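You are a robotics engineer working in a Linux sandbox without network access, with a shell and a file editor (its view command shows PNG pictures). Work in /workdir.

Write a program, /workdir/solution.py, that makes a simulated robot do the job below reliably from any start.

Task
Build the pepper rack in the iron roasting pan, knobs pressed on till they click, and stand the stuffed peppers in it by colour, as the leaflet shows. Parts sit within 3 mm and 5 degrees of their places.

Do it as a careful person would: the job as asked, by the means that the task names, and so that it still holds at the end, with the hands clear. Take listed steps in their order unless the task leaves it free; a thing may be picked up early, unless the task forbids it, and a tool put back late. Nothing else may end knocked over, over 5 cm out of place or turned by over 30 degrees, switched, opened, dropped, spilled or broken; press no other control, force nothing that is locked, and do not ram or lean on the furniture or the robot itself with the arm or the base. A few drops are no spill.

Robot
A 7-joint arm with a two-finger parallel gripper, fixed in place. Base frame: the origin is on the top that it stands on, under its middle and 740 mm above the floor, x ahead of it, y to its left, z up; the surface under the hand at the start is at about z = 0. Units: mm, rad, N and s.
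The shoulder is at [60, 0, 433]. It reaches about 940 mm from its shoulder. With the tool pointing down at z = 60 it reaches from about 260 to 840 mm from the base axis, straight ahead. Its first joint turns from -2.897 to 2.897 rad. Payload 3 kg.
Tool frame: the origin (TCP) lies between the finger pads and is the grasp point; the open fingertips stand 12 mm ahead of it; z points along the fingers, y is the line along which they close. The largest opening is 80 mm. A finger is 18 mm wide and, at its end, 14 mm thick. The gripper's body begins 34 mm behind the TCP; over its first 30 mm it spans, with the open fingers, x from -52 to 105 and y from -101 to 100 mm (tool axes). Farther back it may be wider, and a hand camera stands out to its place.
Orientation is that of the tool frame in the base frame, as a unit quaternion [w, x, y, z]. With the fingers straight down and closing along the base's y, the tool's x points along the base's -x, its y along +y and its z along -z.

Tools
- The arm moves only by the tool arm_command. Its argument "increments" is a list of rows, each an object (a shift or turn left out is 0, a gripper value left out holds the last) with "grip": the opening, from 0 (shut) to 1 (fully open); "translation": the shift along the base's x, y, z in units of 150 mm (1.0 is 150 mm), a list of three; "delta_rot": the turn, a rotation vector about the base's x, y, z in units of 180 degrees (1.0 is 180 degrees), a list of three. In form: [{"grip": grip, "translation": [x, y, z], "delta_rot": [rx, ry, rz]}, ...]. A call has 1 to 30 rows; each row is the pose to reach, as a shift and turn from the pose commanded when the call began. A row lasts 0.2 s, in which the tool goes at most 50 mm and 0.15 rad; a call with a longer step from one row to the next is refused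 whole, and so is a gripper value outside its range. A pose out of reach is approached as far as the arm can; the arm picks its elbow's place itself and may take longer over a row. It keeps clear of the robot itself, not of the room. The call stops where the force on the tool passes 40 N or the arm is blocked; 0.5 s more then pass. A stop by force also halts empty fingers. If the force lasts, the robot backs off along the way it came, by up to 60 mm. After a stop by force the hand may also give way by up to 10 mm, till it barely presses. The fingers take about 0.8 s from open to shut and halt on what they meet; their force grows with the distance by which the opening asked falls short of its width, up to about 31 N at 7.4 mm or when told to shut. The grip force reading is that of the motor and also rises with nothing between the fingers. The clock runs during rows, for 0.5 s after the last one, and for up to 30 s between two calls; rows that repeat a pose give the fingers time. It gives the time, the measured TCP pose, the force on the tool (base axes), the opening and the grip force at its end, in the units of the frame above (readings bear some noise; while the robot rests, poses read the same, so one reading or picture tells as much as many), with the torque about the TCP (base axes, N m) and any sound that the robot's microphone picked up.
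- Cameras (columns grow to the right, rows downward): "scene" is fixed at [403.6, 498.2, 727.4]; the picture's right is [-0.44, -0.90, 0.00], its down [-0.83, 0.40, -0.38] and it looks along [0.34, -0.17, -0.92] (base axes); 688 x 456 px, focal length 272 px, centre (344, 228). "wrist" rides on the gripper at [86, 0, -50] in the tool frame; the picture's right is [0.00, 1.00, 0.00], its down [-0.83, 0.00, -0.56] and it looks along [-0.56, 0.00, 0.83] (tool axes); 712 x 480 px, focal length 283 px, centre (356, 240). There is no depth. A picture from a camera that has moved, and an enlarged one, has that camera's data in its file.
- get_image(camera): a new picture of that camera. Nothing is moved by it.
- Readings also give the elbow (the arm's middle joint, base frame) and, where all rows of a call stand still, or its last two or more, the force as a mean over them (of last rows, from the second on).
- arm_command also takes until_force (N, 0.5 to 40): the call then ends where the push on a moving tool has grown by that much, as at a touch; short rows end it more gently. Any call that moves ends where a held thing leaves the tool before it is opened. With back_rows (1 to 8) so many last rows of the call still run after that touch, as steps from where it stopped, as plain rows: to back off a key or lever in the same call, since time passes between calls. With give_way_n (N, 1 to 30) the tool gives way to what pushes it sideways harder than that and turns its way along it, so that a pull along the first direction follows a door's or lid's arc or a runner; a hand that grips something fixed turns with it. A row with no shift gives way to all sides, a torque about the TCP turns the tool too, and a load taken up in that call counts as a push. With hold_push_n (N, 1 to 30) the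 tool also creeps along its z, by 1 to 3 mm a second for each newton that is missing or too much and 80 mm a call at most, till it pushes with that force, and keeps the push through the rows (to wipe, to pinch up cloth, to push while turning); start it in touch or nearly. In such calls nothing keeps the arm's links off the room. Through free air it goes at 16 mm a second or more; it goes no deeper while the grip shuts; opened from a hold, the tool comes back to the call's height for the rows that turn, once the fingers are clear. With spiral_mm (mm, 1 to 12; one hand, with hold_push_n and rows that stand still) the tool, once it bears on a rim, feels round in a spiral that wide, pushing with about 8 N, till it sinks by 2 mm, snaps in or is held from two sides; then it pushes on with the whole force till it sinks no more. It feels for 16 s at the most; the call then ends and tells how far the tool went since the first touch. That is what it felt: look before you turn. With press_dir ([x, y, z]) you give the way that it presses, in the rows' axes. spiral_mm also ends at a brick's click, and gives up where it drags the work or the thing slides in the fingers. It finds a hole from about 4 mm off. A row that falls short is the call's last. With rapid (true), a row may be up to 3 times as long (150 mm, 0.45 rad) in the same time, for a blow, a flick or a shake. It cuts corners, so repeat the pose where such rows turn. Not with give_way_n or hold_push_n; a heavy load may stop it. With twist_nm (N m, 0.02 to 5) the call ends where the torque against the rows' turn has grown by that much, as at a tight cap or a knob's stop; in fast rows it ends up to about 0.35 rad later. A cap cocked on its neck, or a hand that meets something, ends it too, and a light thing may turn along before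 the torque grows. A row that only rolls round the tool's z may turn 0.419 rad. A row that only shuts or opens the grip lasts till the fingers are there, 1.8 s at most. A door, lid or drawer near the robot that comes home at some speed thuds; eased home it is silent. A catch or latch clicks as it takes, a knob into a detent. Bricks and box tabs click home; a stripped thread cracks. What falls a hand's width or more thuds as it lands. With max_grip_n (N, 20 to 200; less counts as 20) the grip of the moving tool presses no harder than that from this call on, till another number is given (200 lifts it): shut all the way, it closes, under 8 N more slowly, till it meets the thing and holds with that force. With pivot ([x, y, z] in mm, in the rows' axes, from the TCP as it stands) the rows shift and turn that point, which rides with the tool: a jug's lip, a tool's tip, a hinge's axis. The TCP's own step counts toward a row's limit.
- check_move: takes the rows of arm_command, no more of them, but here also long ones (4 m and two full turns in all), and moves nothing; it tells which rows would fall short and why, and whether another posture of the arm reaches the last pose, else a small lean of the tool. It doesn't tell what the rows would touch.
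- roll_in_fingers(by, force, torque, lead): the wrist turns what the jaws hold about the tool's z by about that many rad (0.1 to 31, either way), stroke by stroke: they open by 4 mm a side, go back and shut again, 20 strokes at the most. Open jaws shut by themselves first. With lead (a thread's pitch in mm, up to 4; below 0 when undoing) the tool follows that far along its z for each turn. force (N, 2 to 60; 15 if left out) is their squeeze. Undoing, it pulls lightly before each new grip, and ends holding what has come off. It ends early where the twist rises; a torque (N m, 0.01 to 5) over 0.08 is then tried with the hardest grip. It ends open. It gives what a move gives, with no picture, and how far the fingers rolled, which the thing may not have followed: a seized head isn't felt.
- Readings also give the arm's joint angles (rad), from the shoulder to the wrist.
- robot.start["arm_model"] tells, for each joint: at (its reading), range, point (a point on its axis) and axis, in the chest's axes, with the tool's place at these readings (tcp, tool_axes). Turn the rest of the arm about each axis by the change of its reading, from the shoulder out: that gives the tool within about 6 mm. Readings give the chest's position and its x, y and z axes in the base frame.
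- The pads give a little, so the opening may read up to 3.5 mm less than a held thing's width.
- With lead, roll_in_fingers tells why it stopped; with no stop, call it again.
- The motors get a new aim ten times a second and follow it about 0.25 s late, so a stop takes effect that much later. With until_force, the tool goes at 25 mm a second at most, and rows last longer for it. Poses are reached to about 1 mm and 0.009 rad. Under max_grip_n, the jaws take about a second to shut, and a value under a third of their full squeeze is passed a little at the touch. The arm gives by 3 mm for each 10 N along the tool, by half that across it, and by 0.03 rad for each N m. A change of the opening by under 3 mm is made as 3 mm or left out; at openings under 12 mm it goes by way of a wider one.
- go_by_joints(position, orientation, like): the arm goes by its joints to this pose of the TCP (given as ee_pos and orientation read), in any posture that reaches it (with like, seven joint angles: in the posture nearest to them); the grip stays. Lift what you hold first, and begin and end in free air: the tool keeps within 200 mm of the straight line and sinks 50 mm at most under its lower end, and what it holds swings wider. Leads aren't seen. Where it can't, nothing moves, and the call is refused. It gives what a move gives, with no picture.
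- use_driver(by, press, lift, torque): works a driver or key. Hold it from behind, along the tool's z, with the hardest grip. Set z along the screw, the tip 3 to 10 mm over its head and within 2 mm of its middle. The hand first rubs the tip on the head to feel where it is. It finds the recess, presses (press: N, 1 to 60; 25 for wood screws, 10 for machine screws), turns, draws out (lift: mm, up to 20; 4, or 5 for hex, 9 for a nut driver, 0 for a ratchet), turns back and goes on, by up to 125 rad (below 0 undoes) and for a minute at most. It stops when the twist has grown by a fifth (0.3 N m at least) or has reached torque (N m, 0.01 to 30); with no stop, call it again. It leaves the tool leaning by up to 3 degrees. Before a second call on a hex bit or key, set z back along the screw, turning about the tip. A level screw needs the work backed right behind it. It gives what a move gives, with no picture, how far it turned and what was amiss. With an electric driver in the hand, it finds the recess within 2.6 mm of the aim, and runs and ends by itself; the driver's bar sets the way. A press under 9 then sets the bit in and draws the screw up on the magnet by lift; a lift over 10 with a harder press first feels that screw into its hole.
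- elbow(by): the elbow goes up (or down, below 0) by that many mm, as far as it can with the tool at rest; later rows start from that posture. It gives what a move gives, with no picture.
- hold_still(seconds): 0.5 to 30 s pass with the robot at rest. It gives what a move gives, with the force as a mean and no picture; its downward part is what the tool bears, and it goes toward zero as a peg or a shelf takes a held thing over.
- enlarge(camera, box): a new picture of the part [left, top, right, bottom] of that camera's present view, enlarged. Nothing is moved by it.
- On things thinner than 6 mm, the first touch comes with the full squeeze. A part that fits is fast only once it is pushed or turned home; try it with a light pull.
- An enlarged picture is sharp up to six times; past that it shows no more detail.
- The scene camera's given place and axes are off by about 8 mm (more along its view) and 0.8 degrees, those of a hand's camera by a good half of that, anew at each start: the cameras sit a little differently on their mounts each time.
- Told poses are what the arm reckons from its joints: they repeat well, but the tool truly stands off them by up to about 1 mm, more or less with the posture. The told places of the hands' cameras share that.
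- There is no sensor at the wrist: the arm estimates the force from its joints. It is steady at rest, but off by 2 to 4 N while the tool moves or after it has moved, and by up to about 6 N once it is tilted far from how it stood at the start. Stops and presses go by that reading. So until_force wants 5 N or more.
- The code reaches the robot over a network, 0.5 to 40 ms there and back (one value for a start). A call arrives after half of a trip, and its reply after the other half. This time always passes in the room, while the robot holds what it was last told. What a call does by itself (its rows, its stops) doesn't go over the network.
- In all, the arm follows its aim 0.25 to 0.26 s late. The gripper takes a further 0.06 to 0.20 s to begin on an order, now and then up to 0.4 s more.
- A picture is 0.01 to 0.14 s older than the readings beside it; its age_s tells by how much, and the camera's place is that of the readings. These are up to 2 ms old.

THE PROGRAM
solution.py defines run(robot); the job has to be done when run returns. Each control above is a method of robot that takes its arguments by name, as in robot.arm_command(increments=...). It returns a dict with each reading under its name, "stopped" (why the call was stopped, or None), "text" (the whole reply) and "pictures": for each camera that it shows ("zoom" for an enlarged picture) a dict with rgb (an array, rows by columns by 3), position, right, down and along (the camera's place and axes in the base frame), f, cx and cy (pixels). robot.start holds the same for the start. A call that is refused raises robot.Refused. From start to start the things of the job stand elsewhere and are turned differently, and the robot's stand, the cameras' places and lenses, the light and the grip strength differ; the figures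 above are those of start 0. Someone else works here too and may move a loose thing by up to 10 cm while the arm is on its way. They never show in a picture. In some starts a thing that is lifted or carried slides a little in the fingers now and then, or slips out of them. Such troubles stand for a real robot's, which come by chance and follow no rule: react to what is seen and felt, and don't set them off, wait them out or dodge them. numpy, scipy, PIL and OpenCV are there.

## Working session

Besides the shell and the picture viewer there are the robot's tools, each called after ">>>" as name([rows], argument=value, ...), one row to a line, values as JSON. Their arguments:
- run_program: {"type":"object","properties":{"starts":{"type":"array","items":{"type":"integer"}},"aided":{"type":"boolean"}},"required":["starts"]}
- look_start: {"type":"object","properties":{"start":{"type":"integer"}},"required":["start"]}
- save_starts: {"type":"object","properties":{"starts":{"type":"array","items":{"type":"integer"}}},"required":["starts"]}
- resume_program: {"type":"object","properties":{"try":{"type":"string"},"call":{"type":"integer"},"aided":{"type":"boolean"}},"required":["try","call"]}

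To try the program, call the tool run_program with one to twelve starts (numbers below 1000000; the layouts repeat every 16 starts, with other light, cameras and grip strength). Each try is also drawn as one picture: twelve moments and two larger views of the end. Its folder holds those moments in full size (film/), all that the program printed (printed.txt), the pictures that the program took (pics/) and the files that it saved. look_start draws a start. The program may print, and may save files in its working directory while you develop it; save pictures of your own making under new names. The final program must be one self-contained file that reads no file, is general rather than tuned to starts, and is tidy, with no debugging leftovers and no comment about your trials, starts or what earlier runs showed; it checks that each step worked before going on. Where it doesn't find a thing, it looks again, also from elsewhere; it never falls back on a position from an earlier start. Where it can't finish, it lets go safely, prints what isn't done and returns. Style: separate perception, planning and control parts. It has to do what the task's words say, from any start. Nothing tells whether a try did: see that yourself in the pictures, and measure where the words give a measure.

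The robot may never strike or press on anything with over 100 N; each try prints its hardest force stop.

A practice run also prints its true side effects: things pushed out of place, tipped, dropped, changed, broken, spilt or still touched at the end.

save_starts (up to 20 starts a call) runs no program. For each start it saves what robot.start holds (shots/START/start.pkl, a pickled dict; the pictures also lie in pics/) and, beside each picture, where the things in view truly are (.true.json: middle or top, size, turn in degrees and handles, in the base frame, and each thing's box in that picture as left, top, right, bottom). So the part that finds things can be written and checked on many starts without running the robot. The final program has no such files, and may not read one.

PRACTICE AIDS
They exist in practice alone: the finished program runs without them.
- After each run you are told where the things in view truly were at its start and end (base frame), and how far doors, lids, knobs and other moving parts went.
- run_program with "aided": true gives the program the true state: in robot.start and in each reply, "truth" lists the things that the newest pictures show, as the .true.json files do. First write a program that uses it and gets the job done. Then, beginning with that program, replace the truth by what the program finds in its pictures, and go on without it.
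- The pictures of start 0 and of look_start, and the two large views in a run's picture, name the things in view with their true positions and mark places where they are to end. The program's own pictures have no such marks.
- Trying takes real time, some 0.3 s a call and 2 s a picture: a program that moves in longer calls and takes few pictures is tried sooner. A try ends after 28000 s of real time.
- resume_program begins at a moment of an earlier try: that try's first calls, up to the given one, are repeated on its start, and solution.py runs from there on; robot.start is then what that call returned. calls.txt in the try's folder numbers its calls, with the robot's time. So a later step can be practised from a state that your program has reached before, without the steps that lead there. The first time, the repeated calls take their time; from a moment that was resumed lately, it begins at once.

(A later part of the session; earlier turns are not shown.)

View /workdir/m0.png

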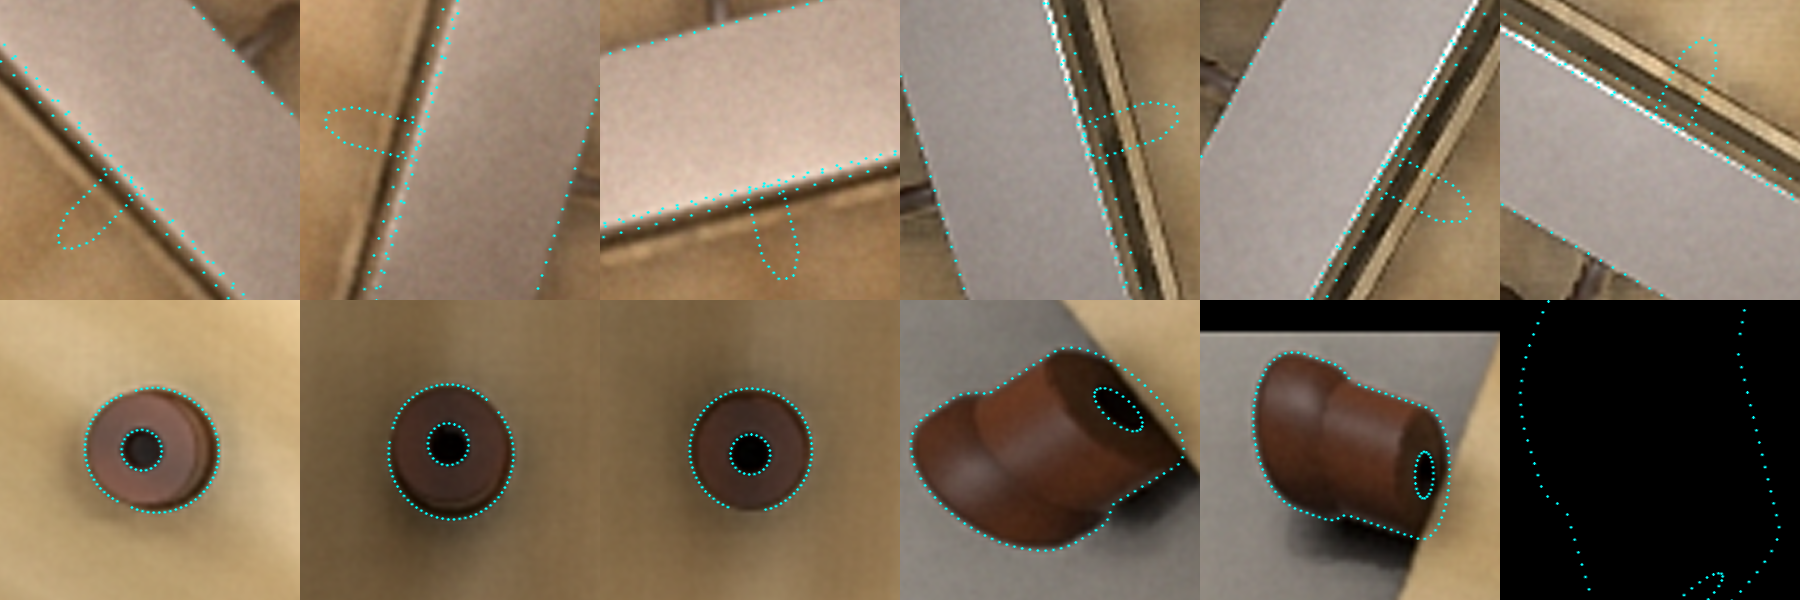

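```bash
cd /workdir; ls; wc -l src/*.py; cat mk.sh; cat src/00_head.py src/10_geometry.py
```

```text
__pycache__
dev
m0.png
m1.png
m2.png
m3.png
mk.sh
mont.py
pics
runs
shots
solution.py
src
src_v1
start0
   24 src/00_head.py
  136 src/10_geometry.py
  369 src/20_things.py
  309 src/30_perception.py
  243 src/40_planning.py
  193 src/50_control.py
  366 src/60_job.py
 1640 total
#!/bin/bash
cd /workdir; cat src/*.py "$@" > solution.py; python -m py_compile solution.py && wc -l solution.py
"""Build the pepper rack in the roasting pan and stand the stuffed peppers in it.

The leaflet's steps: two legs into the pan's slots, the holed plate onto their pins, a knob pressed
onto each pin, then the yellow peppers into the middle row, the green ones into the inner holes of
the outer rows and the red ones into the corners.

Units are mm, rad and N. A pose is a 4x4 matrix, in the base frame unless it is said otherwise.
Parts of the program: geometry, the things of the job, perception, planning, control, the job.
"""
import copy
from dataclasses import dataclass, field
from itertools import islice

import cv2
import numpy as np
from scipy import ndimage
from scipy.optimize import least_squares, linear_sum_assignment
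from scipy.spatial.transform import Rotation


class Setback(Exception):
    """A step did not work out; it may be tried again after a fresh look."""


# ======================================================================================= geometry

inverse = np.linalg.inv
norm = np.linalg.norm
POINTING_DOWN = np.diag([-1.0, 1.0, -1.0])


def frame(position=(0, 0, 0), turn=(0, 0, 0)):
    """The pose with this origin and rotation vector."""
    pose = np.eye(4)
    pose[:3, :3] = Rotation.from_rotvec(turn).as_matrix()
    pose[:3, 3] = position
    return pose


def level(x=0.0, y=0.0, z=0.0, yaw=0.0):
    """An upright pose."""
    return frame((x, y, z), (0, 0, yaw))


def raised(pose, height):
    return level(z=height) @ pose


def transform(pose, points):
    """Points (M, 3) under one pose, or under each of a stack of poses."""
    moved = np.asarray(points, float) @ np.swapaxes(pose[..., :3, :3], -1, -2)
    return moved + (pose[:3, 3] if pose.ndim == 2 else pose[:, None, :3, 3])


def turn_between(start, end):
    """The rotation vector that takes one pose's axes to another's."""
    return Rotation.from_matrix(end[..., :3, :3] @ np.swapaxes(start[..., :3, :3], -1, -2)).as_rotvec()


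def yaw_of(pose):
    return np.arctan2(pose[1, 0], pose[0, 0])


def tilt_of(pose):
    return np.arccos(np.clip(pose[2, 2], -1, 1))


def tool_pose(position, heading, lean=0.0, roll=0.0):
    """A tool pose, or a stack of them. The hand camera looks towards the heading, and a lean
    below zero raises it."""
    angles = np.stack(np.broadcast_arrays(heading, np.negative(lean), roll), -1)
    pose = np.zeros(angles.shape[:-1] + (4, 4))
    pose[..., :3, :3] = Rotation.from_euler("ZYX", angles).as_matrix() @ POINTING_DOWN
    pose[..., :3, 3] = position
    pose[..., 3, 3] = 1
    return pose


def tool_angles(pose):
    """Heading, lean and roll of a tool pose, or of a stack of them."""
    heading, pitch, roll = Rotation.from_matrix(pose[..., :3, :3] @ POINTING_DOWN).as_euler("ZYX").T
    return heading, -pitch, roll


def wrap(angle, middle=0.0):
    return (angle - middle + np.pi) % (2 * np.pi) - np.pi + middle


def grid(centre, radius, step):
    """The points of a square grid that lie within a circle."""
    ticks = np.arange(-(radius // step), radius // step + 1) * step
    offsets = np.stack(np.meshgrid(ticks, ticks), -1).reshape(-1, 2)
    return offsets[norm(offsets, axis=1) <= radius] + np.asarray(centre[:2])


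def outline(half_x, half_y, corner, z):
    """The vertices of a level rounded rectangle, counter-clockwise."""
    angles = np.linspace(0, 2 * np.pi, 48, endpoint=False) + np.pi / 48
    rays = np.stack([np.cos(angles), np.sin(angles)], 1)
    points = np.sign(rays) * [half_x - corner, half_y - corner] + corner * rays
    return np.c_[points, np.full(len(points), z)]


def circle(radius, z, centre=(0, 0)):
    return outline(radius, radius, radius, z) + [centre[0], centre[1], 0]


def along(loop, count, measure=None):
    """Evenly spaced points on a closed polygon, with their unit tangents. The spacing is taken on
    `measure`, the same polygon in other coordinates, where that is given."""
    measure = loop if measure is None else measure
    lengths = norm(np.roll(measure, -1, 0) - measure, axis=1) + 1e-9
    ends = np.cumsum(lengths)
    stations = (np.arange(count) + 0.5) * ends[-1] / count
    side = np.searchsorted(ends, stations)
    steps = (np.roll(loop, -1, 0) - loop)[side]
    points = loop[side] + steps * (1 - (ends[side] - stations) / lengths[side])[:, None]
    return points, steps / (norm(steps, axis=1, keepdims=True) + 1e-9)


def turned_body(profile):
    """Surface points of a round body from its (height, radius) profile."""
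    return np.concatenate([circle(radius, height) for height, radius in profile])


class Block:
    """A box with rounded upright edges: the stand-in for a solid in tests of clearance."""

    def __init__(self, xs, ys, zs, corner=0.0, pose=np.eye(4)):
        spans = np.sort([xs, ys, zs], axis=1)
        self.half = (spans[:, 1] - spans[:, 0]) / 2
        self.pose = pose @ frame(spans.mean(1))
        self.corner = corner

    def under(self, pose):
        block = copy.copy(self)
        block.pose = pose @ self.pose
        return block

    def distance(self, points):
        local = np.abs((points - self.pose[:3, 3]) @ self.pose[:3, :3]) - self.half
        x, y = local[..., 0] + self.corner, local[..., 1] + self.corner
        side = np.hypot(np.maximum(x, 0), np.maximum(y, 0)) + np.minimum(np.maximum(x, y), 0) - self.corner
        end = local[..., 2]
        return np.hypot(np.maximum(side, 0), np.maximum(end, 0)) + np.minimum(np.maximum(side, end), 0)

    def surface(self, spacing):
        ticks = [np.linspace(-half, half, int(np.ceil(2 * half / spacing)) + 1) for half in self.half]
        points = np.stack(np.meshgrid(*ticks), -1).reshape(-1, 3)
        points = points[np.isclose(np.abs(points), self.half).any(1)]
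        core = np.clip(points[:, :2], self.corner - self.half[:2], self.half[:2] - self.corner)
        beyond = points[:, :2] - core
        points[:, :2] = core + beyond * np.minimum(1, self.corner / (norm(beyond, axis=1, keepdims=True) + 1e-9))
        return transform(self.pose, points)


def post(radius, zs, x=0.0, y=0.0):
    return Block((x - radius, x + radius), (y - radius, y + radius), zs, corner=radius)
```

```bash
cd /workdir; cat src/20_things.py
```

```text
# ========================================================================== the things of the job

PAN_FLOOR, PLATE_TOP, PIN_X = 5.0, 2.7, 114.0
RACK_HEIGHT = PAN_FLOOR + 40.0
HOLES = {"yellow": [(-50, 0), (0, 0), (50, 0)],
         "green": [(x, y) for x in (-25, 25) for y in (-44, 44)],
         "red": [(x, y) for x in (-75, 75) for y in (-44, 44)]}
ALL_HOLES = [hole for holes in HOLES.values() for hole in holes]
PEPPER_PROFILE = [(0, 4), (5, 6.3), (10, 8), (20, 10.6), (30, 12.2), (40, 13.3), (50, 14), (60, 14.2),
                  (64, 14), (67, 13), (69, 10.5), (70, 8)]
KNOB_CAP = [(19.5, 13), (21, 14), (27.3, 14), (29, 13.6), (30.4, 12.6), (31.5, 11.2), (32.2, 9.5), (32.4, 8)]
KNOB_STEM = [(0, 11.9), (19.5, 11.9)]

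# Cues weigh the logarithms of red, green and blue so that a thing scores higher than what is beside it.
BRIGHT, DARK, STEEL, BLUE = (0.2, 0.3, 0.5), (-0.33, -0.33, -0.33), (-0.7, 0, 1), (0, 0, 1)
REDDISH = (1, -1.5, 0.5)
SKIN_CUES = {"yellow": (0, 1, -1), "red": (1, -1, 0), "green": (-0.75, 1, -0.25)}


class Rim:
    """Sharp edges of a flat face, as level loops in the frame `face` that have the material on their left.
    Edges that run along x get `crowding` times their share of the points."""

    def __init__(self, loops, count, cue, face=np.eye(4), sunk=False, crowding=1):
        samples = [along(loop, count, loop * (crowding, 1, 1)) for loop in loops]
        points, tangents = map(np.concatenate, zip(*samples))
        self.points, self.tangents, self.normal = transform(face, points), tangents @ face[:3, :3].T, face[:3, 2]
        self.cue, self.sunk = cue, sunk

    def trace(self, pose, view):
        """Points and tangents of the edges that show. A hole's far rim merges with its wall."""
        sight = transform(inverse(pose), view.eye) - self.points
        shown = sight @ self.normal > 0.25 * norm(sight, axis=1)
        if self.sunk:
            shown &= (sight * np.cross(self.tangents, self.normal)).sum(1) < 0.1 * sight @ self.normal
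        return self.points[shown], self.tangents[shown]


class Silhouette:
    """The outline of a thing made of convex pieces, each given by its surface points."""

    def __init__(self, pieces, count, cue=None):
        self.pieces, self.count, self.cue = pieces, count, cue

    def trace(self, pose, view):
        pixels = [view.project(transform(pose, piece)).astype(np.float32) for piece in self.pieces]
        corners = [cv2.convexHull(uv, clockwise=True, returnPoints=False)[:, 0] for uv in pixels]
        traced = []
        for own, piece in enumerate(self.pieces):
            points, tangents = along(piece[corners[own]], self.count, pixels[own][corners[own]])
            outer = np.ones(len(points), bool)
            for other in set(range(len(self.pieces))) - {own}:
                polygon = pixels[other][corners[other]]
                outer &= [cv2.pointPolygonTest(polygon, tuple(uv), True) < -1
                          for uv in view.project(transform(pose, points)).tolist()]
            traced.append((points[outer], tangents[outer]))
        return tuple(map(np.concatenate, zip(*traced)))


class Probes:
    """Pairs of spots, one on a thing and one beside it, by whose contrast it is searched for."""

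    def __init__(self, loops, count, gap, cue, scale=0.25, face=np.eye(4)):
        points, tangents = map(np.concatenate, zip(*[along(loop, count) for loop in loops]))
        outward = np.cross(tangents, (0, 0, 1))
        self.spots = np.stack([transform(face, points + side * gap * outward) for side in (-1, 1)])
        self.gap, self.cue, self.scale = gap, cue, scale


@dataclass(eq=False)
class Fallen:
    """How a part that has fallen is searched for and taken: its probes, the turns (degrees, about x and y)
    and heights of its middle that are tried, the moves that leave it looking much the same, and grasps."""
    probes: Probes
    tips: list
    heights: range
    lookalikes: list
    grasps: list


@dataclass(eq=False)
class Grasp:
    """A way to hold a part: the tool's pose in the part's frame, and the fingers' opening before it
    is taken, on it and to let it go."""
    tool: np.ndarray
    opening: float
    width: float
    release: float
    cost: float
    spin: float


@dataclass(eq=False)
class Kind:
    """What is known of one kind of thing. Its frame is upright, with the origin at its foot."""
    name: str
    blocks: list
    pieces: list
    edges: list
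    probes: Probes
    rest_height: float = 0.0
    least_merit: float = 0.5
    round: bool = False
    hides_its_edges: bool = False
    all_edges: list = field(default_factory=list)
    fallen: Fallen = None
    play_in_hand: tuple = (3, 0.7, 3, 0.01, 0.08)
    grasps: list = field(default_factory=list)
    holder: list = field(default_factory=list)
    hover: float = 70.0
    lead: float = 28.0
    squeeze: float = 200.0
    push: float = 10.0

    @property
    def turns(self):
        """The turns about its upright axis that leave it as it is."""
        return np.array([level(yaw=yaw) for yaw in np.arange(0, 2 * np.pi - 0.01, np.pi / 12 if self.round else np.pi)])

    @property
    def middle(self):
        heights = np.concatenate(self.pieces)[:, 2]
        return np.array([0, 0, (heights.min() + heights.max()) / 2])


def box_corners(xs, ys, zs):
    return np.array([(x, y, z) for x in xs for y in ys for z in zs], float)


def grasps_at(point, headings, leans, openings, cost=0.0, spin=0.01):
    """Grasps about one point; the more the hand leans, the more it costs."""
    return [Grasp(tool_pose(point, np.radians(heading), np.radians(lean)), *openings, cost + abs(lean) / 25, spin)
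            for heading in headings for lean in leans]


def half_turn(height):
    """Turns a part end for end about a point of its axis."""
    return frame((0, 0, 2 * height), (np.pi, 0, 0))


def hole_loops(z):
    return [circle(15.85, z, hole)[::-1] for hole in ALL_HOLES]


def make_pan():
    wall = np.concatenate([outline(134, 79, 11.5, 0), outline(135, 80, 12.4, 16.3), outline(134, 79, 11.4, 18.7),
                           outline(131.8, 76.8, 9.2, 20)])
    blocks = [Block((-135, 135), (-80, 80), (0, PAN_FLOOR), corner=12)]
    for side in (-1, 1):
        blocks += [Block((-135, 135), (72 * side, 80 * side), (0, 20)),
                   Block((104 * side, 135 * side), (-80, 80), (0, 20))]
    return Kind("pan", blocks, [wall], [Silhouette([wall], 160, DARK)],
                Probes([outline(135, 80, 12, 17)], 48, 10, DARK), least_merit=0.3)


def make_leaflet():
    """An A3 card that leans back on a prop; the origin is the middle of its lower edge. The wall is
    behind it, askew by up to ten degrees."""
    slope = frame(turn=(np.radians(60), 0, 0))
    sheet = outline(210, 148.5, 0.5, 0) + (0, 152.5, 0)
    blocks = [Block((-214, 214), (0, 305), (-25, 3), pose=slope), Block((-214, 214), (120, 200), (0, 200)),
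              Block((-214, 214), (45, 120), (0, 75))]
    blocks += [Block((0, 900 * side), (0, 600), (0, 900), pose=level(y=185, yaw=-side * np.radians(10)))
               for side in (-1, 1)]
    return Kind("leaflet", blocks, [transform(slope, sheet)], [Rim([sheet], 140, BRIGHT, slope)],
                Probes([sheet], 48, 18, BRIGHT, face=slope), least_merit=0.3)


def make_leg():
    body = box_corners((-4, 4), (-55, 55), (0, 40))
    pin = turned_body([(40, 4), (55, 4), (60, 1.7)])
    top, side = outline(3.45, 54.4, 0.1, 40), outline(19.4, 54.4, 0.1, 4)
    sides = [frame((0, 0, 20), (0, turn, 0)) for turn in (np.pi / 2, -np.pi / 2)]
    openings, leans = (28, 8, 24), (0, -15, -30, -42, 15)
    grasps = grasps_at((0, 0, 35), [90], leans, openings) + grasps_at((0, 0, 43), [90], leans, openings, cost=0.8)
    for shift in (-25, 25):
        grasps += grasps_at((0, shift, 36), [90], leans, openings, cost=1.5)
    grasps += grasps_at((0, 0, 54), range(0, 180, 15), [0], openings, cost=3.0, spin=0.08)
    grasps += grasps_at((0, 0, 56), range(0, 180, 15), [-15, -30], openings, cost=3.0, spin=0.08)
    fallen = Fallen(Probes([side], 32, 6, STEEL, 0.15, sides[0]), [(0, 65), (0, 90), (0, 115)], range(4, 50, 10),
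                    [half_turn(20)], [])
    return Kind("leg", [Block((-4, 4), (-55, 55), (0, 40)), post(4, (40, 60))], [body, pin],
                [Rim([top], 160, STEEL, crowding=3)], Probes([top], 32, 3.6, STEEL, 0.15), rest_height=8.0,
                hides_its_edges=True, fallen=fallen,
                all_edges=[Rim([top], 70, None, crowding=5), Silhouette([pin], 30)] + [Rim([side], 90, None, face) for face in sides],
                play_in_hand=(2, 0.7, 0, 0, 0), grasps=grasps, holder=[Block((-10, 10), (-62, 62), (-8, 14))])


def make_plate():
    spans = [((-128, 128), (-68, 68), (0, PLATE_TOP))]
    spans += [((-128, 128), (65 * side, 68 * side), (0, 13)) for side in (-1, 1)]
    grasps = grasps_at((0, 0, 3), [90], [0], (80, 68.5, 80)) + grasps_at((0, 0, 4), [90], [-10], (80, 68.5, 80), 1.0)
    for shift in (-25, 25):
        grasps += grasps_at((shift, 0, 4), [90], (0, -10, -18), (35, 18.5, 33), cost=2.5)
    probes = Probes(hole_loops(PLATE_TOP), 5, 7, BLUE)
    fallen = Fallen(probes, [(0, 0), (14, 0), (-14, 0), (0, 10), (0, -10)], range(7, 75, 11), [], [])
    return Kind("plate", [Block(*span) for span in spans], [box_corners(*span) for span in spans],
                [Rim(hole_loops(PLATE_TOP), 32, BLUE, sunk=True)], probes, rest_height=22.0, hides_its_edges=True,
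                all_edges=[Rim(hole_loops(PLATE_TOP), 48, None, sunk=True)], fallen=fallen, grasps=grasps,
                holder=[Block((95 * side, 108 * side), (-76, 76), (-22, 0)) for side in (-1, 1)], hover=65.0)


def make_knob():
    pieces = [turned_body(KNOB_CAP), turned_body(KNOB_STEM)]
    bore = Rim([circle(4.2, 0)[::-1]], 24, BRIGHT, half_turn(0))
    turns = [(turn, 0, 0) for turn in np.arange(1, 8) * np.pi / 4] + [(0, np.pi / 2, 0), (0, -np.pi / 2, 0)]
    fallen = Fallen(Probes([circle(15, 0)], 12, 7, REDDISH, 0.15, frame((0, 0, 16), (0, np.pi / 2, 0))), [(0, 90)],
                    range(14, 90, 10), [level(z=16) @ frame(turn=turn) @ level(z=-16) for turn in turns], [])
    return Kind("knob", [post(14, (19, 32)), post(12, (0, 19))], pieces, [Silhouette(pieces, 60)],
                Probes([circle(14.5, 27)], 12, 6.5, REDDISH, 0.15), rest_height=8.0, round=True,
                all_edges=[Silhouette(pieces, 70), bore], fallen=fallen,
                grasps=grasps_at((0, 0, 25), [0], (0, -12, -24, -36), (46, 27, 40)))


def make_pepper():
    body, filling = turned_body(PEPPER_PROFILE), circle(8.3, 68.8)
    section = [(height, side * radius, 0) for side in (-1, 1) for height, radius in PEPPER_PROFILE[::-side]]
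    grasps = grasps_at((0, 0, 62), [0], (0, -12, -24, -32), (39, 27, 34))
    grasps += grasps_at((0, 0, 66), [0], (0, -12, -24, -32), (39, 27, 34), cost=1.0)
    grasps += grasps_at((0, 0, 70), [0], (-36, -41), (39, 27, 34), cost=2.5)
    fallen = Fallen(Probes([np.array(section, float)], 20, 6, None, 0.25, frame(turn=(0, -np.pi / 2, 0))),
                    [(0, 20), (0, 55), (0, 85)], range(12, 95, 10), [half_turn(38)], [])
    return Kind("pepper", [post(14.3, (40, 66)), post(12, (66, 70)), post(13, (20, 40)), post(10, (0, 20))], [body],
                [Rim([filling], 40, BLUE)], Probes([filling], 12, 3.2, BLUE, 0.5), rest_height=5.0, least_merit=0.3,
                round=True, all_edges=[Silhouette([body], 140), Rim([filling], 60, BLUE)], fallen=fallen, grasps=grasps,
                holder=[post(42, (-5, 30))], hover=85.0, lead=52.0, squeeze=20.0, push=6.0)


PAN, LEAFLET, LEG, PLATE, KNOB, PEPPER = (make() for make in (make_pan, make_leaflet, make_leg, make_plate,
                                                              make_knob, make_pepper))
RACK_HOLES = Rim(hole_loops(RACK_HEIGHT + PLATE_TOP), 32, BLUE, sunk=True)

# The leaflet's steps: the kind of part, its colour, and its seats in the pan's frame.
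STEPS = [(LEG, None, [level(x, 0, PAN_FLOOR) for x in (-PIN_X, PIN_X)]),
         (PLATE, None, [level(0, 0, RACK_HEIGHT)]),
         (KNOB, None, [level(x, 0, RACK_HEIGHT + 3) for x in (-PIN_X, PIN_X)])]
STEPS += [(PEPPER, colour, [level(x, y, PAN_FLOOR) for x, y in holes]) for colour, holes in HOLES.items()]

# The table, and the robot's own platform, column and pole.
STAND = [Block((-195, 153), (-122, 222), (0, 102)), post(82, (0, 420), x=60), post(45, (0, 900), x=-150, y=170)]
STAND_PIECES = [box_corners((-195, 153), (-122, 222), (65, 102)), turned_body([(100, 80), (240, 80)]) + (60, 0, 0)]
TABLE = Block((-2000, 2000), (-2000, 2000), (-200, 0))


def finger_spans(opening):
    """The pads and shanks of the fingers in the tool's frame."""
    spans = []
    for side in (-1, 1):
        face = side * opening / 2
        spans += [((-9, 9), (face, face + side * 14.5), (-8, 12)),
                  ((-9, 9), (face + side * 4, face + side * 18), (-13, -8)),
                  ((-9, 9), (face + side * 6, face + side * 22), (-19, -13)),
                  ((-10, 10), (face + side * 6, face + side * 27), (-36, -19))]
    return spans


HAND = [Block((-22, 22), (-101, 101), (-50, -35), corner=15), Block((-30, 30), (-101, 101), (-100, -50), corner=20),
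        Block((-52, -20), (-20, 20), (-88, -43.5)),
        Block((-16, 16), (-17, 17), (-32, -3), pose=frame((86, 0, -50), (0, np.radians(-34), 0))),
        Block((20, 100), (-10, 10), (-110, -70)), post(48, (-250, -100))]


@dataclass(eq=False)
class Thing:
    kind: Kind
    pose: np.ndarray
    colour: str = None

    @property
    def name(self):
        return f"{self.colour} {self.kind.name}" if self.colour else self.kind.name

    @property
    def middle(self):
        return transform(self.pose, self.kind.middle)

    def blocks(self):
        return [block.under(self.pose) for block in self.kind.blocks]

    def pieces(self):
        return [transform(self.pose, piece) for piece in self.kind.pieces]


@dataclass(eq=False)
class Spot:
    """A place for a part: a pose in the frame of the thing that it belongs to, else in the base frame."""
    kind: Kind
    offset: np.ndarray
    owner: Thing = None
    colour: str = None

    @property
    def pose(self):
        return self.offset if self.owner is None else self.owner.pose @ self.offset


@dataclass(eq=False)
class Hold:
    """A part in the fingers, with its pose in the tool's frame."""
    part: Thing
    grasp: Grasp
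    pose: np.ndarray

    def points(self):
        return np.concatenate([block.under(self.pose).surface(8) for block in self.part.kind.blocks])


class World:
    """Where the program believes that things are."""

    def __init__(self):
        self.forget()

    def forget(self):
        self.pan = None
        self.leaflet = None
        self.steps = []
        self.built = {}
        self.loose = []
        self.lost = []
        self.hold = None
        self.holders = []
        self.vacated = []

    def set_pan(self, pan):
        self.pan = pan
        self.steps = [[Spot(kind, seat, pan, colour) for seat in seats] for kind, colour, seats in STEPS]

    def open_seats(self):
        """The empty seats of the first step that isn't done."""
        return next(filter(None, ([seat for seat in step if seat not in self.built] for step in self.steps)), [])

    def things(self, *left_out):
        known = [self.pan, self.leaflet, *self.loose, *self.built.values()]
        return [thing for thing in known if thing is not None and thing not in left_out]

    def obstacles(self, *left_out):
        return [TABLE] + STAND + self.holders + [block for thing in self.things(*left_out) for block in thing.blocks()]

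    def screens(self, *left_out):
        """The convex pieces that may hide things from a camera."""
        return STAND_PIECES + [piece for thing in self.things(*left_out) for piece in thing.pieces()]

    def supply(self, kind, colour=None):
        return [part for part in self.loose if part.kind is kind and colour in (None, part.colour)]

    def add(self, part):
        """Take note of a loose part, and of what holds it if it stands as it was laid out."""
        self.loose.append(part)
        if tilt_of(part.pose) < 0.15 and abs(part.pose[2, 3] - part.kind.rest_height) < 2:
            self.holders += [block.under(part.pose) for block in part.kind.holder]

    def lose(self, part):
        """A part is not where it was believed to be. Its pose stays, as the place to search round."""
        self.loose = [other for other in self.loose if other is not part]
        self.built = {seat: other for seat, other in self.built.items() if other is not part}
        self.lost.append(part)

    def move(self, thing, pose):
        thing.pose = pose
        if thing is self.pan:
            for seat, part in self.built.items():
                part.pose = seat.pose

    def edges_of(self, thing):
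        """A thing's edges; the plate's holes count among the pan's once the plate is on."""
        racked = thing is self.pan and any(seat.kind is PLATE for seat in self.built)
        return thing.kind.edges + [RACK_HOLES] * racked
```

```bash
cd /workdir; cat src/30_perception.py
```

```text
# ===================================================================================== perception

# How far a fitted pose may go from its first guess: shifts along and turns about three axes.
SLIDING = (20, 20, 0, 0, 0, 0.2)
SHIFTING = (20, 20, 0, 0, 0, 0)
TUMBLING = (20, 20, 20, 0.4, 0.4, 0.4)
MOUNT_ERROR = (4, 4, 8, 0.015, 0.015, 0.015)
FIXED = (0, 0, 0, 0, 0, 0)
SKIN_SHADES = {"yellow": (-0.1, -0.25, -1.2), "red": (-0.35, -1.6, -1.5), "green": (-1.4, -1.05, -1.6), None: (0, 0, 0)}


def camera_pose(picture):
    """The told pose of a picture's camera: x right, y down, z along its view."""
    axes = np.array([picture["right"], picture["down"], picture["along"]], float).T
    return frame(picture["position"], Rotation.from_matrix(axes).as_rotvec())


class Camera:
    def __init__(self, mount):
        self.mount = mount


class View:
    """A picture, with the pose of its camera's carrier and a mask of the parts that can be used."""

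    def __init__(self, picture, camera, carrier):
        self.rgb = np.asarray(picture["rgb"], np.uint8)
        self.focal, self.centre = picture["f"], np.array([picture["cx"], picture["cy"]]) - 0.5
        self.camera, self.carrier = camera, carrier
        self.mask = np.zeros(self.rgb.shape[:2], np.uint8)
        self.mask[3:-3, 3:-3] = 1

    @property
    def pose(self):
        return self.carrier @ self.camera.mount

    @property
    def eye(self):
        return self.pose[:3, 3]

    def remounted(self, mount_error):
        view = copy.copy(self)
        view.camera = Camera(self.camera.mount @ mount_error)
        return view

    def project(self, points, mount_error=np.eye(4)):
        local = transform(inverse(self.pose @ mount_error), points)
        return self.centre + self.focal * local[..., :2] / np.maximum(local[..., 2:], 5)

    def scale_at(self, point):
        """Pixels per mm."""
        return self.focal / max(transform(inverse(self.pose), point)[2], 20)

    def without(self, pieces, above=-np.inf):
        """This view, less what these convex pieces hide of things at or below a height."""
        view = copy.copy(self)
        view.mask = self.mask.copy()
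        for piece in pieces:
            if piece[:, 2].max() > above + 2 and (transform(inverse(self.pose), piece)[:, 2] > 5).any():
                pixels = np.clip(self.project(np.maximum(piece, (-np.inf, -np.inf, above))), -2e4, 2e4)
                polygon = cv2.convexHull(pixels.astype(np.int32))
                cv2.fillConvexPoly(view.mask, polygon, 0)
                cv2.polylines(view.mask, [polygon], True, 0, 7)
        return view

    def lookup(self, image, pixels):
        height, width = self.mask.shape
        return image[np.clip(pixels[..., 1] + 0.5, 0, height - 1).astype(int),
                     np.clip(pixels[..., 0] + 0.5, 0, width - 1).astype(int)]

    def shows(self, points):
        return self.lookup(self.mask, self.project(points)) > 0

    def tone(self, cue):
        """The cue's value in each pixel, or NaN where the view can't be used."""
        tone = np.log(cv2.GaussianBlur(self.rgb.astype(np.float32), (0, 0), 0.7) + 10) @ np.float32(cue)
        return np.where(self.mask > 0, tone, np.float32(np.nan))


@dataclass
class Fit:
    """A fitted pose, the share of the edge points in view that bear it out, and how far (mm) they leave
    it free to shift."""
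    pose: np.ndarray
    support: float
    doubt: float
    mount_error: np.ndarray


def match_edge(edge, pose, view, screens, reach):
    """Look across a modelled edge, up to `reach` mm, for the step in the picture that it belongs to.
    Gives the model's points in view, the pixels found for them (NaN: none) and the edge's normals."""
    points, tangents = edge.trace(pose, view)
    placed = transform(pose, points)
    shown = view.without(screens, placed[:, 2].mean()).shows(placed) if len(points) else []
    if not np.any(shown):
        return np.zeros((0, 3)), np.zeros((0, 2)), np.zeros((0, 2))
    points, tangents, placed = points[shown], tangents[shown], placed[shown]
    pixels = view.project(placed)
    direction = view.project(transform(pose, points + 0.05 * tangents)) - pixels
    direction /= norm(direction, axis=1, keepdims=True) + 1e-12
    normals = direction[:, ::-1] * (-1, 1)

    span = max(2.0, reach * view.scale_at(placed.mean(0)))
    steps = np.arange(-span - 3, span + 3.01, 0.5)
    profiles = 0
    for aside in (-1, 0, 1):
        spots = np.float32(pixels[:, None] + steps[:, None] * normals[:, None] + aside * direction[:, None])
        profiles += (cv2.remap(view.rgb, spots, None, cv2.INTER_CUBIC, borderMode=cv2.BORDER_REPLICATE) / 255) ** 2.2 / 3
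    slopes = ndimage.gaussian_filter1d(profiles, 1.8, axis=1, order=1)
    slopes /= ndimage.gaussian_filter1d(profiles, 8, axis=1) + 0.004
    response = norm(slopes, axis=2) / 1.7 if edge.cue is None else -slopes @ edge.cue
    peaks = (response >= np.roll(response, 1, 1)) & (response > np.roll(response, -1, 1)) & (np.abs(steps) <= span)
    merit = np.where(peaks & (response > 0.012), response * np.exp(-0.5 * (steps / span) ** 2), 0)
    best = np.clip(merit.argmax(1), 1, len(steps) - 2)
    offsets = np.where(merit.max(1) > 0, steps[best], np.nan)

    # The dividing by brightness pulls a peak to its dark side; the plain slope tells where the step is.
    rows = np.arange(len(points))[:, None]
    plain = ndimage.gaussian_filter1d(profiles, 1.8, axis=1, order=1)
    plain = np.einsum("psc,pc->ps", plain, slopes[rows[:, 0], best])
    near = np.clip(best[:, None] + np.arange(-3, 4), 1, len(steps) - 2)
    top = near[rows[:, 0], plain[rows, near].argmax(1)]
    before, at, after = plain[rows, top[:, None] + (-1, 0, 1)].T
    offsets += steps[top] - steps[best] + np.clip(0.25 * (before - after) / np.minimum(before - 2 * at + after, -1e-12), -0.5, 0.5)
    return points, pixels + offsets[:, None] * normals, normals


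def fit(edges, guess, views, screens=(), freedom=SLIDING, slack=4.0, pivot=None, mount_freedom=FIXED):
    """Move a pose till its edges lie on those in the views. It shifts along and turns about the axes
    of `pivot` (upright through its origin by default), and may be `slack` mm off at first."""
    pivot = level(*guess[:3, 3]) if pivot is None else pivot
    spread = np.r_[freedom, mount_freedom].astype(float)
    free = spread > 0

    def poses(values):
        change = np.zeros(12)
        change[free] = values * spread[free]
        return pivot @ frame(change[:3], change[3:6]) @ inverse(pivot) @ guess, frame(change[6:9], change[9:])

    def misses(values, matches):
        pose, mount_error = poses(values)
        return [((view.project(transform(pose, points), mount_error) - found) * normals).sum(1)
                for view, (points, found, normals) in matches]

    def residuals(values, matches):
        return np.r_[np.nan_to_num(np.concatenate(misses(values, matches))), 0.5 * values]

    values = np.zeros(free.sum())
    rounds = [slack] + [reach for reach in (8, 4, 2, 1) if reach < slack] + [1]
    for reach in rounds:
        pose, mount_error = poses(values)
        matches = [(view, match_edge(edge, pose, view.remounted(mount_error), screens, reach))
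                   for view in views for edge in edges]
        scale = np.mean([view.scale_at(pose[:3, 3]) for view in views])
        solution = least_squares(residuals, values, args=(matches,), loss="cauchy",
                                 f_scale=max(0.5, reach * scale / 4), max_nfev=12)
        values = solution.x
    pose, mount_error = poses(values)
    close = np.concatenate([np.abs(miss) < max(1.0, 0.5 * view.scale_at(pose[:3, 3]))
                            for miss, (view, _) in zip(misses(values, matches), matches)])
    slopes = solution.jac[:len(close)][close]
    deviations = np.sqrt(np.diag(inverse(slopes.T @ slopes + np.eye(len(values))))) * spread[free]
    return Fit(pose, close.mean() if len(close) else 0.0, deviations.max(), mount_error)


def tones_for(probes, views, screens, pose):
    """Each view with its picture of the probes' cue, less what is hidden at the probes' height."""
    height = transform(pose, probes.spots[0])[:, 2].mean()
    return [(view, view.without(screens, height).tone(probes.cue)) for view in views]


def contrast(probes, tones, pose, shifts, stride=1, caution=0.25):
    """How well the probes tell a thing from its surroundings (up to 1), for each level shift of a pose.
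    With more caution, a thing that is only partly in view scores less."""
    spots = transform(pose, probes.spots[:, ::stride].reshape(-1, 3))
    total, count = 0.0, caution * len(spots) / 2
    for view, tone in tones:
        to_camera = inverse(view.pose)
        local = np.float32(transform(to_camera, spots)) + np.float32(shifts @ to_camera[:3, :2].T)[:, None]
        pixels = np.float32(view.centre) + view.focal * local[..., :2] / np.maximum(local[..., 2:], 5)
        on, beside = np.split(view.lookup(tone, pixels), 2, axis=1)
        votes = np.tanh((on - beside) / probes.scale)
        total, count = total + np.nansum(votes, axis=1), count + np.isfinite(votes).sum(1)
    return total / count


def search(probes, views, screens, stance, centres, yaws, count=1, apart=20.0):
    """The best few (score, pose) among a stance turned to each yaw and shifted to each centre."""
    height = transform(stance, probes.spots[0])[:, 2].mean()
    tones = tones_for(probes, views, screens, stance)
    shown = [view.shows(np.c_[centres, np.full(len(centres), height)]) for view in views]
    centres = centres[np.flatnonzero(np.any(shown, axis=0))]
    if not len(centres):
        return []
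    candidates = []
    for yaw in yaws:
        turned = level(yaw=yaw) @ stance
        rough = contrast(probes, tones, turned, centres, stride=max(1, probes.spots.shape[1] // 7))
        likely = centres[np.argsort(-rough)[:max(100, len(centres) // 40)]]
        candidates.append(np.c_[contrast(probes, tones, turned, likely), likely, np.full(len(likely), yaw)])
    candidates, best = np.concatenate(candidates), []
    while len(candidates) and len(best) < count:
        score, x, y, yaw = candidates[candidates[:, 0].argmax()]
        best.append((score, level(x, y, 0, yaw) @ stance))
        candidates = candidates[norm(candidates[:, 1:3] - (x, y), axis=1) > apart]
    return best


def colour_at(views, points):
    """The median logarithms of red, green and blue at these points."""
    samples = np.concatenate([view.lookup(view.rgb, view.project(points))[view.shows(points)] for view in views])
    return np.median(np.log(samples + 10.0), axis=0) if len(samples) else np.zeros(3)


def pepper_colour(views, pose):
    """The skin's colour, judged against the pepper's own pale filling; None if it isn't a pepper's."""
    skin, filling = (colour_at(views, transform(pose, circle(radius, 68))) for radius in (11.5, 4))
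    distances = {name: norm(skin - filling - shade) for name, shade in SKIN_SHADES.items()}
    name = min(distances, key=distances.get)
    return name if distances[name] < 0.9 else None


def locate(thing, views, world, slack=4.0, mount_freedom=FIXED):
    """Fit a standing thing near where it is believed to be. Gives the fit and how clearly (up to 1) the
    views show the thing there."""
    kind, screens = thing.kind, world.screens(thing)
    result = fit(world.edges_of(thing), thing.pose, views, screens + thing.pieces() * kind.hides_its_edges,
                 SHIFTING if kind.round else SLIDING, slack, mount_freedom=mount_freedom)
    tones = tones_for(kind.probes, [view.remounted(result.mount_error) for view in views], screens, result.pose)
    return result, contrast(kind.probes, tones, result.pose, np.zeros((1, 2)), caution=0.1)[0]


def recognise(thing, views, world, slack=4.0):
    """The thing's pose, if the views plainly show it near where it is believed to be."""
    result, clearness = locate(thing, views, world, slack)
    plain = result.support > 0.65 and result.doubt < 0.5 and (clearness > 0.3 or thing is world.pan)
    if plain and (thing.kind is not PEPPER or pepper_colour(views, result.pose) == thing.colour):
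        return result.pose
    return None


def find(kind, views, world, centre, radius, count=1, mount_freedom=FIXED):
    """Up to `count` standing things of a kind within a circle, the clearest first, each with its fit."""
    gap, size = kind.probes.gap, norm(kind.probes.spots[0, :, :2], axis=1).max()
    # Half a turn is enough: the other half looks the same, or has the leaflet facing away from the robot.
    yaws = [0.0] if kind.round else np.arctan2(centre[1], centre[0]) - np.arange(0, np.pi, 1.2 * gap / size)
    centres = grid(centre, radius, 0.8 * gap)
    for block in STAND + [block for thing in world.things() for block in thing.blocks()]:
        height = np.clip(block.pose[2, 3], kind.rest_height + 2, kind.rest_height + 2 * kind.middle[2])
        centres = centres[block.distance(np.c_[centres, np.full(len(centres), height)]) > 0]
    rated = []
    for score, pose in search(kind.probes, views, world.screens(), level(z=kind.rest_height), centres, yaws, 2 * count + 2):
        if score > 0.3:
            result, clearness = locate(Thing(kind, pose), views, world, 1.2 * gap, mount_freedom)
            rated.append((clearness * result.support, Thing(kind, result.pose), result))
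    found = []
    for merit, thing, result in sorted(rated, key=lambda entry: -entry[0]):
        if kind is PEPPER:
            thing.colour = pepper_colour(views, thing.pose)
        if merit > kind.least_merit and (kind is not PEPPER or thing.colour) \
                and all(block.distance(thing.middle) > 10 for other, _ in found for block in other.blocks()):
            found.append((thing, result))
    return found[:count]


def refit(part, views, world, slack):
    """Fit a part that may lie in any way, from its believed pose and from those that look like it."""
    kind, screens = part.kind, world.screens(part)
    fits = []
    for pose in [part.pose] + [part.pose @ move for move in kind.fallen.lookalikes]:
        pivot = pose @ frame(kind.middle)
        fits.append(fit(kind.all_edges, pose, views, screens, np.multiply(TUMBLING, (1, 1, 1, 1, 1, not kind.round)),
                        slack, pivot))
    return max(fits, key=lambda result: result.support)


def find_fallen(part, views, world, centre, radius):
    """The likeliest poses, in order, of a part that may lie in any way within a circle."""
    kind, screens = part.kind, world.screens(part)
    probes = copy.copy(kind.fallen.probes)
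    probes.cue = probes.cue or SKIN_CUES[part.colour]
    size = norm(probes.spots[0] - kind.middle, axis=1).max()
    yaws = [0.0] if kind is KNOB else np.arange(0, 2 * np.pi if kind is PEPPER else np.pi, 1.4 * probes.gap / size)
    centres = grid(centre, radius, 0.9 * probes.gap)
    candidates = []
    for tip in kind.fallen.tips:
        for height in kind.fallen.heights:
            stance = frame((0, 0, height), np.radians([*tip, 0])) @ frame(-kind.middle)
            candidates += search(probes, views, screens, stance, centres, yaws, 2)
    rated, tried = [], []
    for score, pose in sorted(candidates, key=lambda candidate: -candidate[0]):
        guess = Thing(kind, pose, part.colour)
        if score > 0.3 and len(tried) < 4 and all(norm(guess.middle - other) > 15 for other in tried):
            tried.append(guess.middle)
            result = refit(guess, views, world, 1.3 * probes.gap)
            clearness = contrast(probes, tones_for(probes, views, screens, result.pose), result.pose, np.zeros((1, 2)))[0]
            rated.append((clearness * result.support, result.pose))
    return sorted(rated, key=lambda entry: -entry[0])


def fit_in_hand(hold, view):
    """Fit a held part to a view from the hand. Between the pads it can shift, swing about the line along
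    which they close and, if they hold it by a round piece, spin."""
    kind, tool = hold.part.kind, view.carrier
    pivot = level(*tool[:3, 3], tool_angles(tool)[0])
    freedom = (*kind.play_in_hand, 0 if kind.round else hold.grasp.spin)
    return fit(kind.all_edges, tool @ hold.pose, [view], (), freedom, 4.0, pivot)
```

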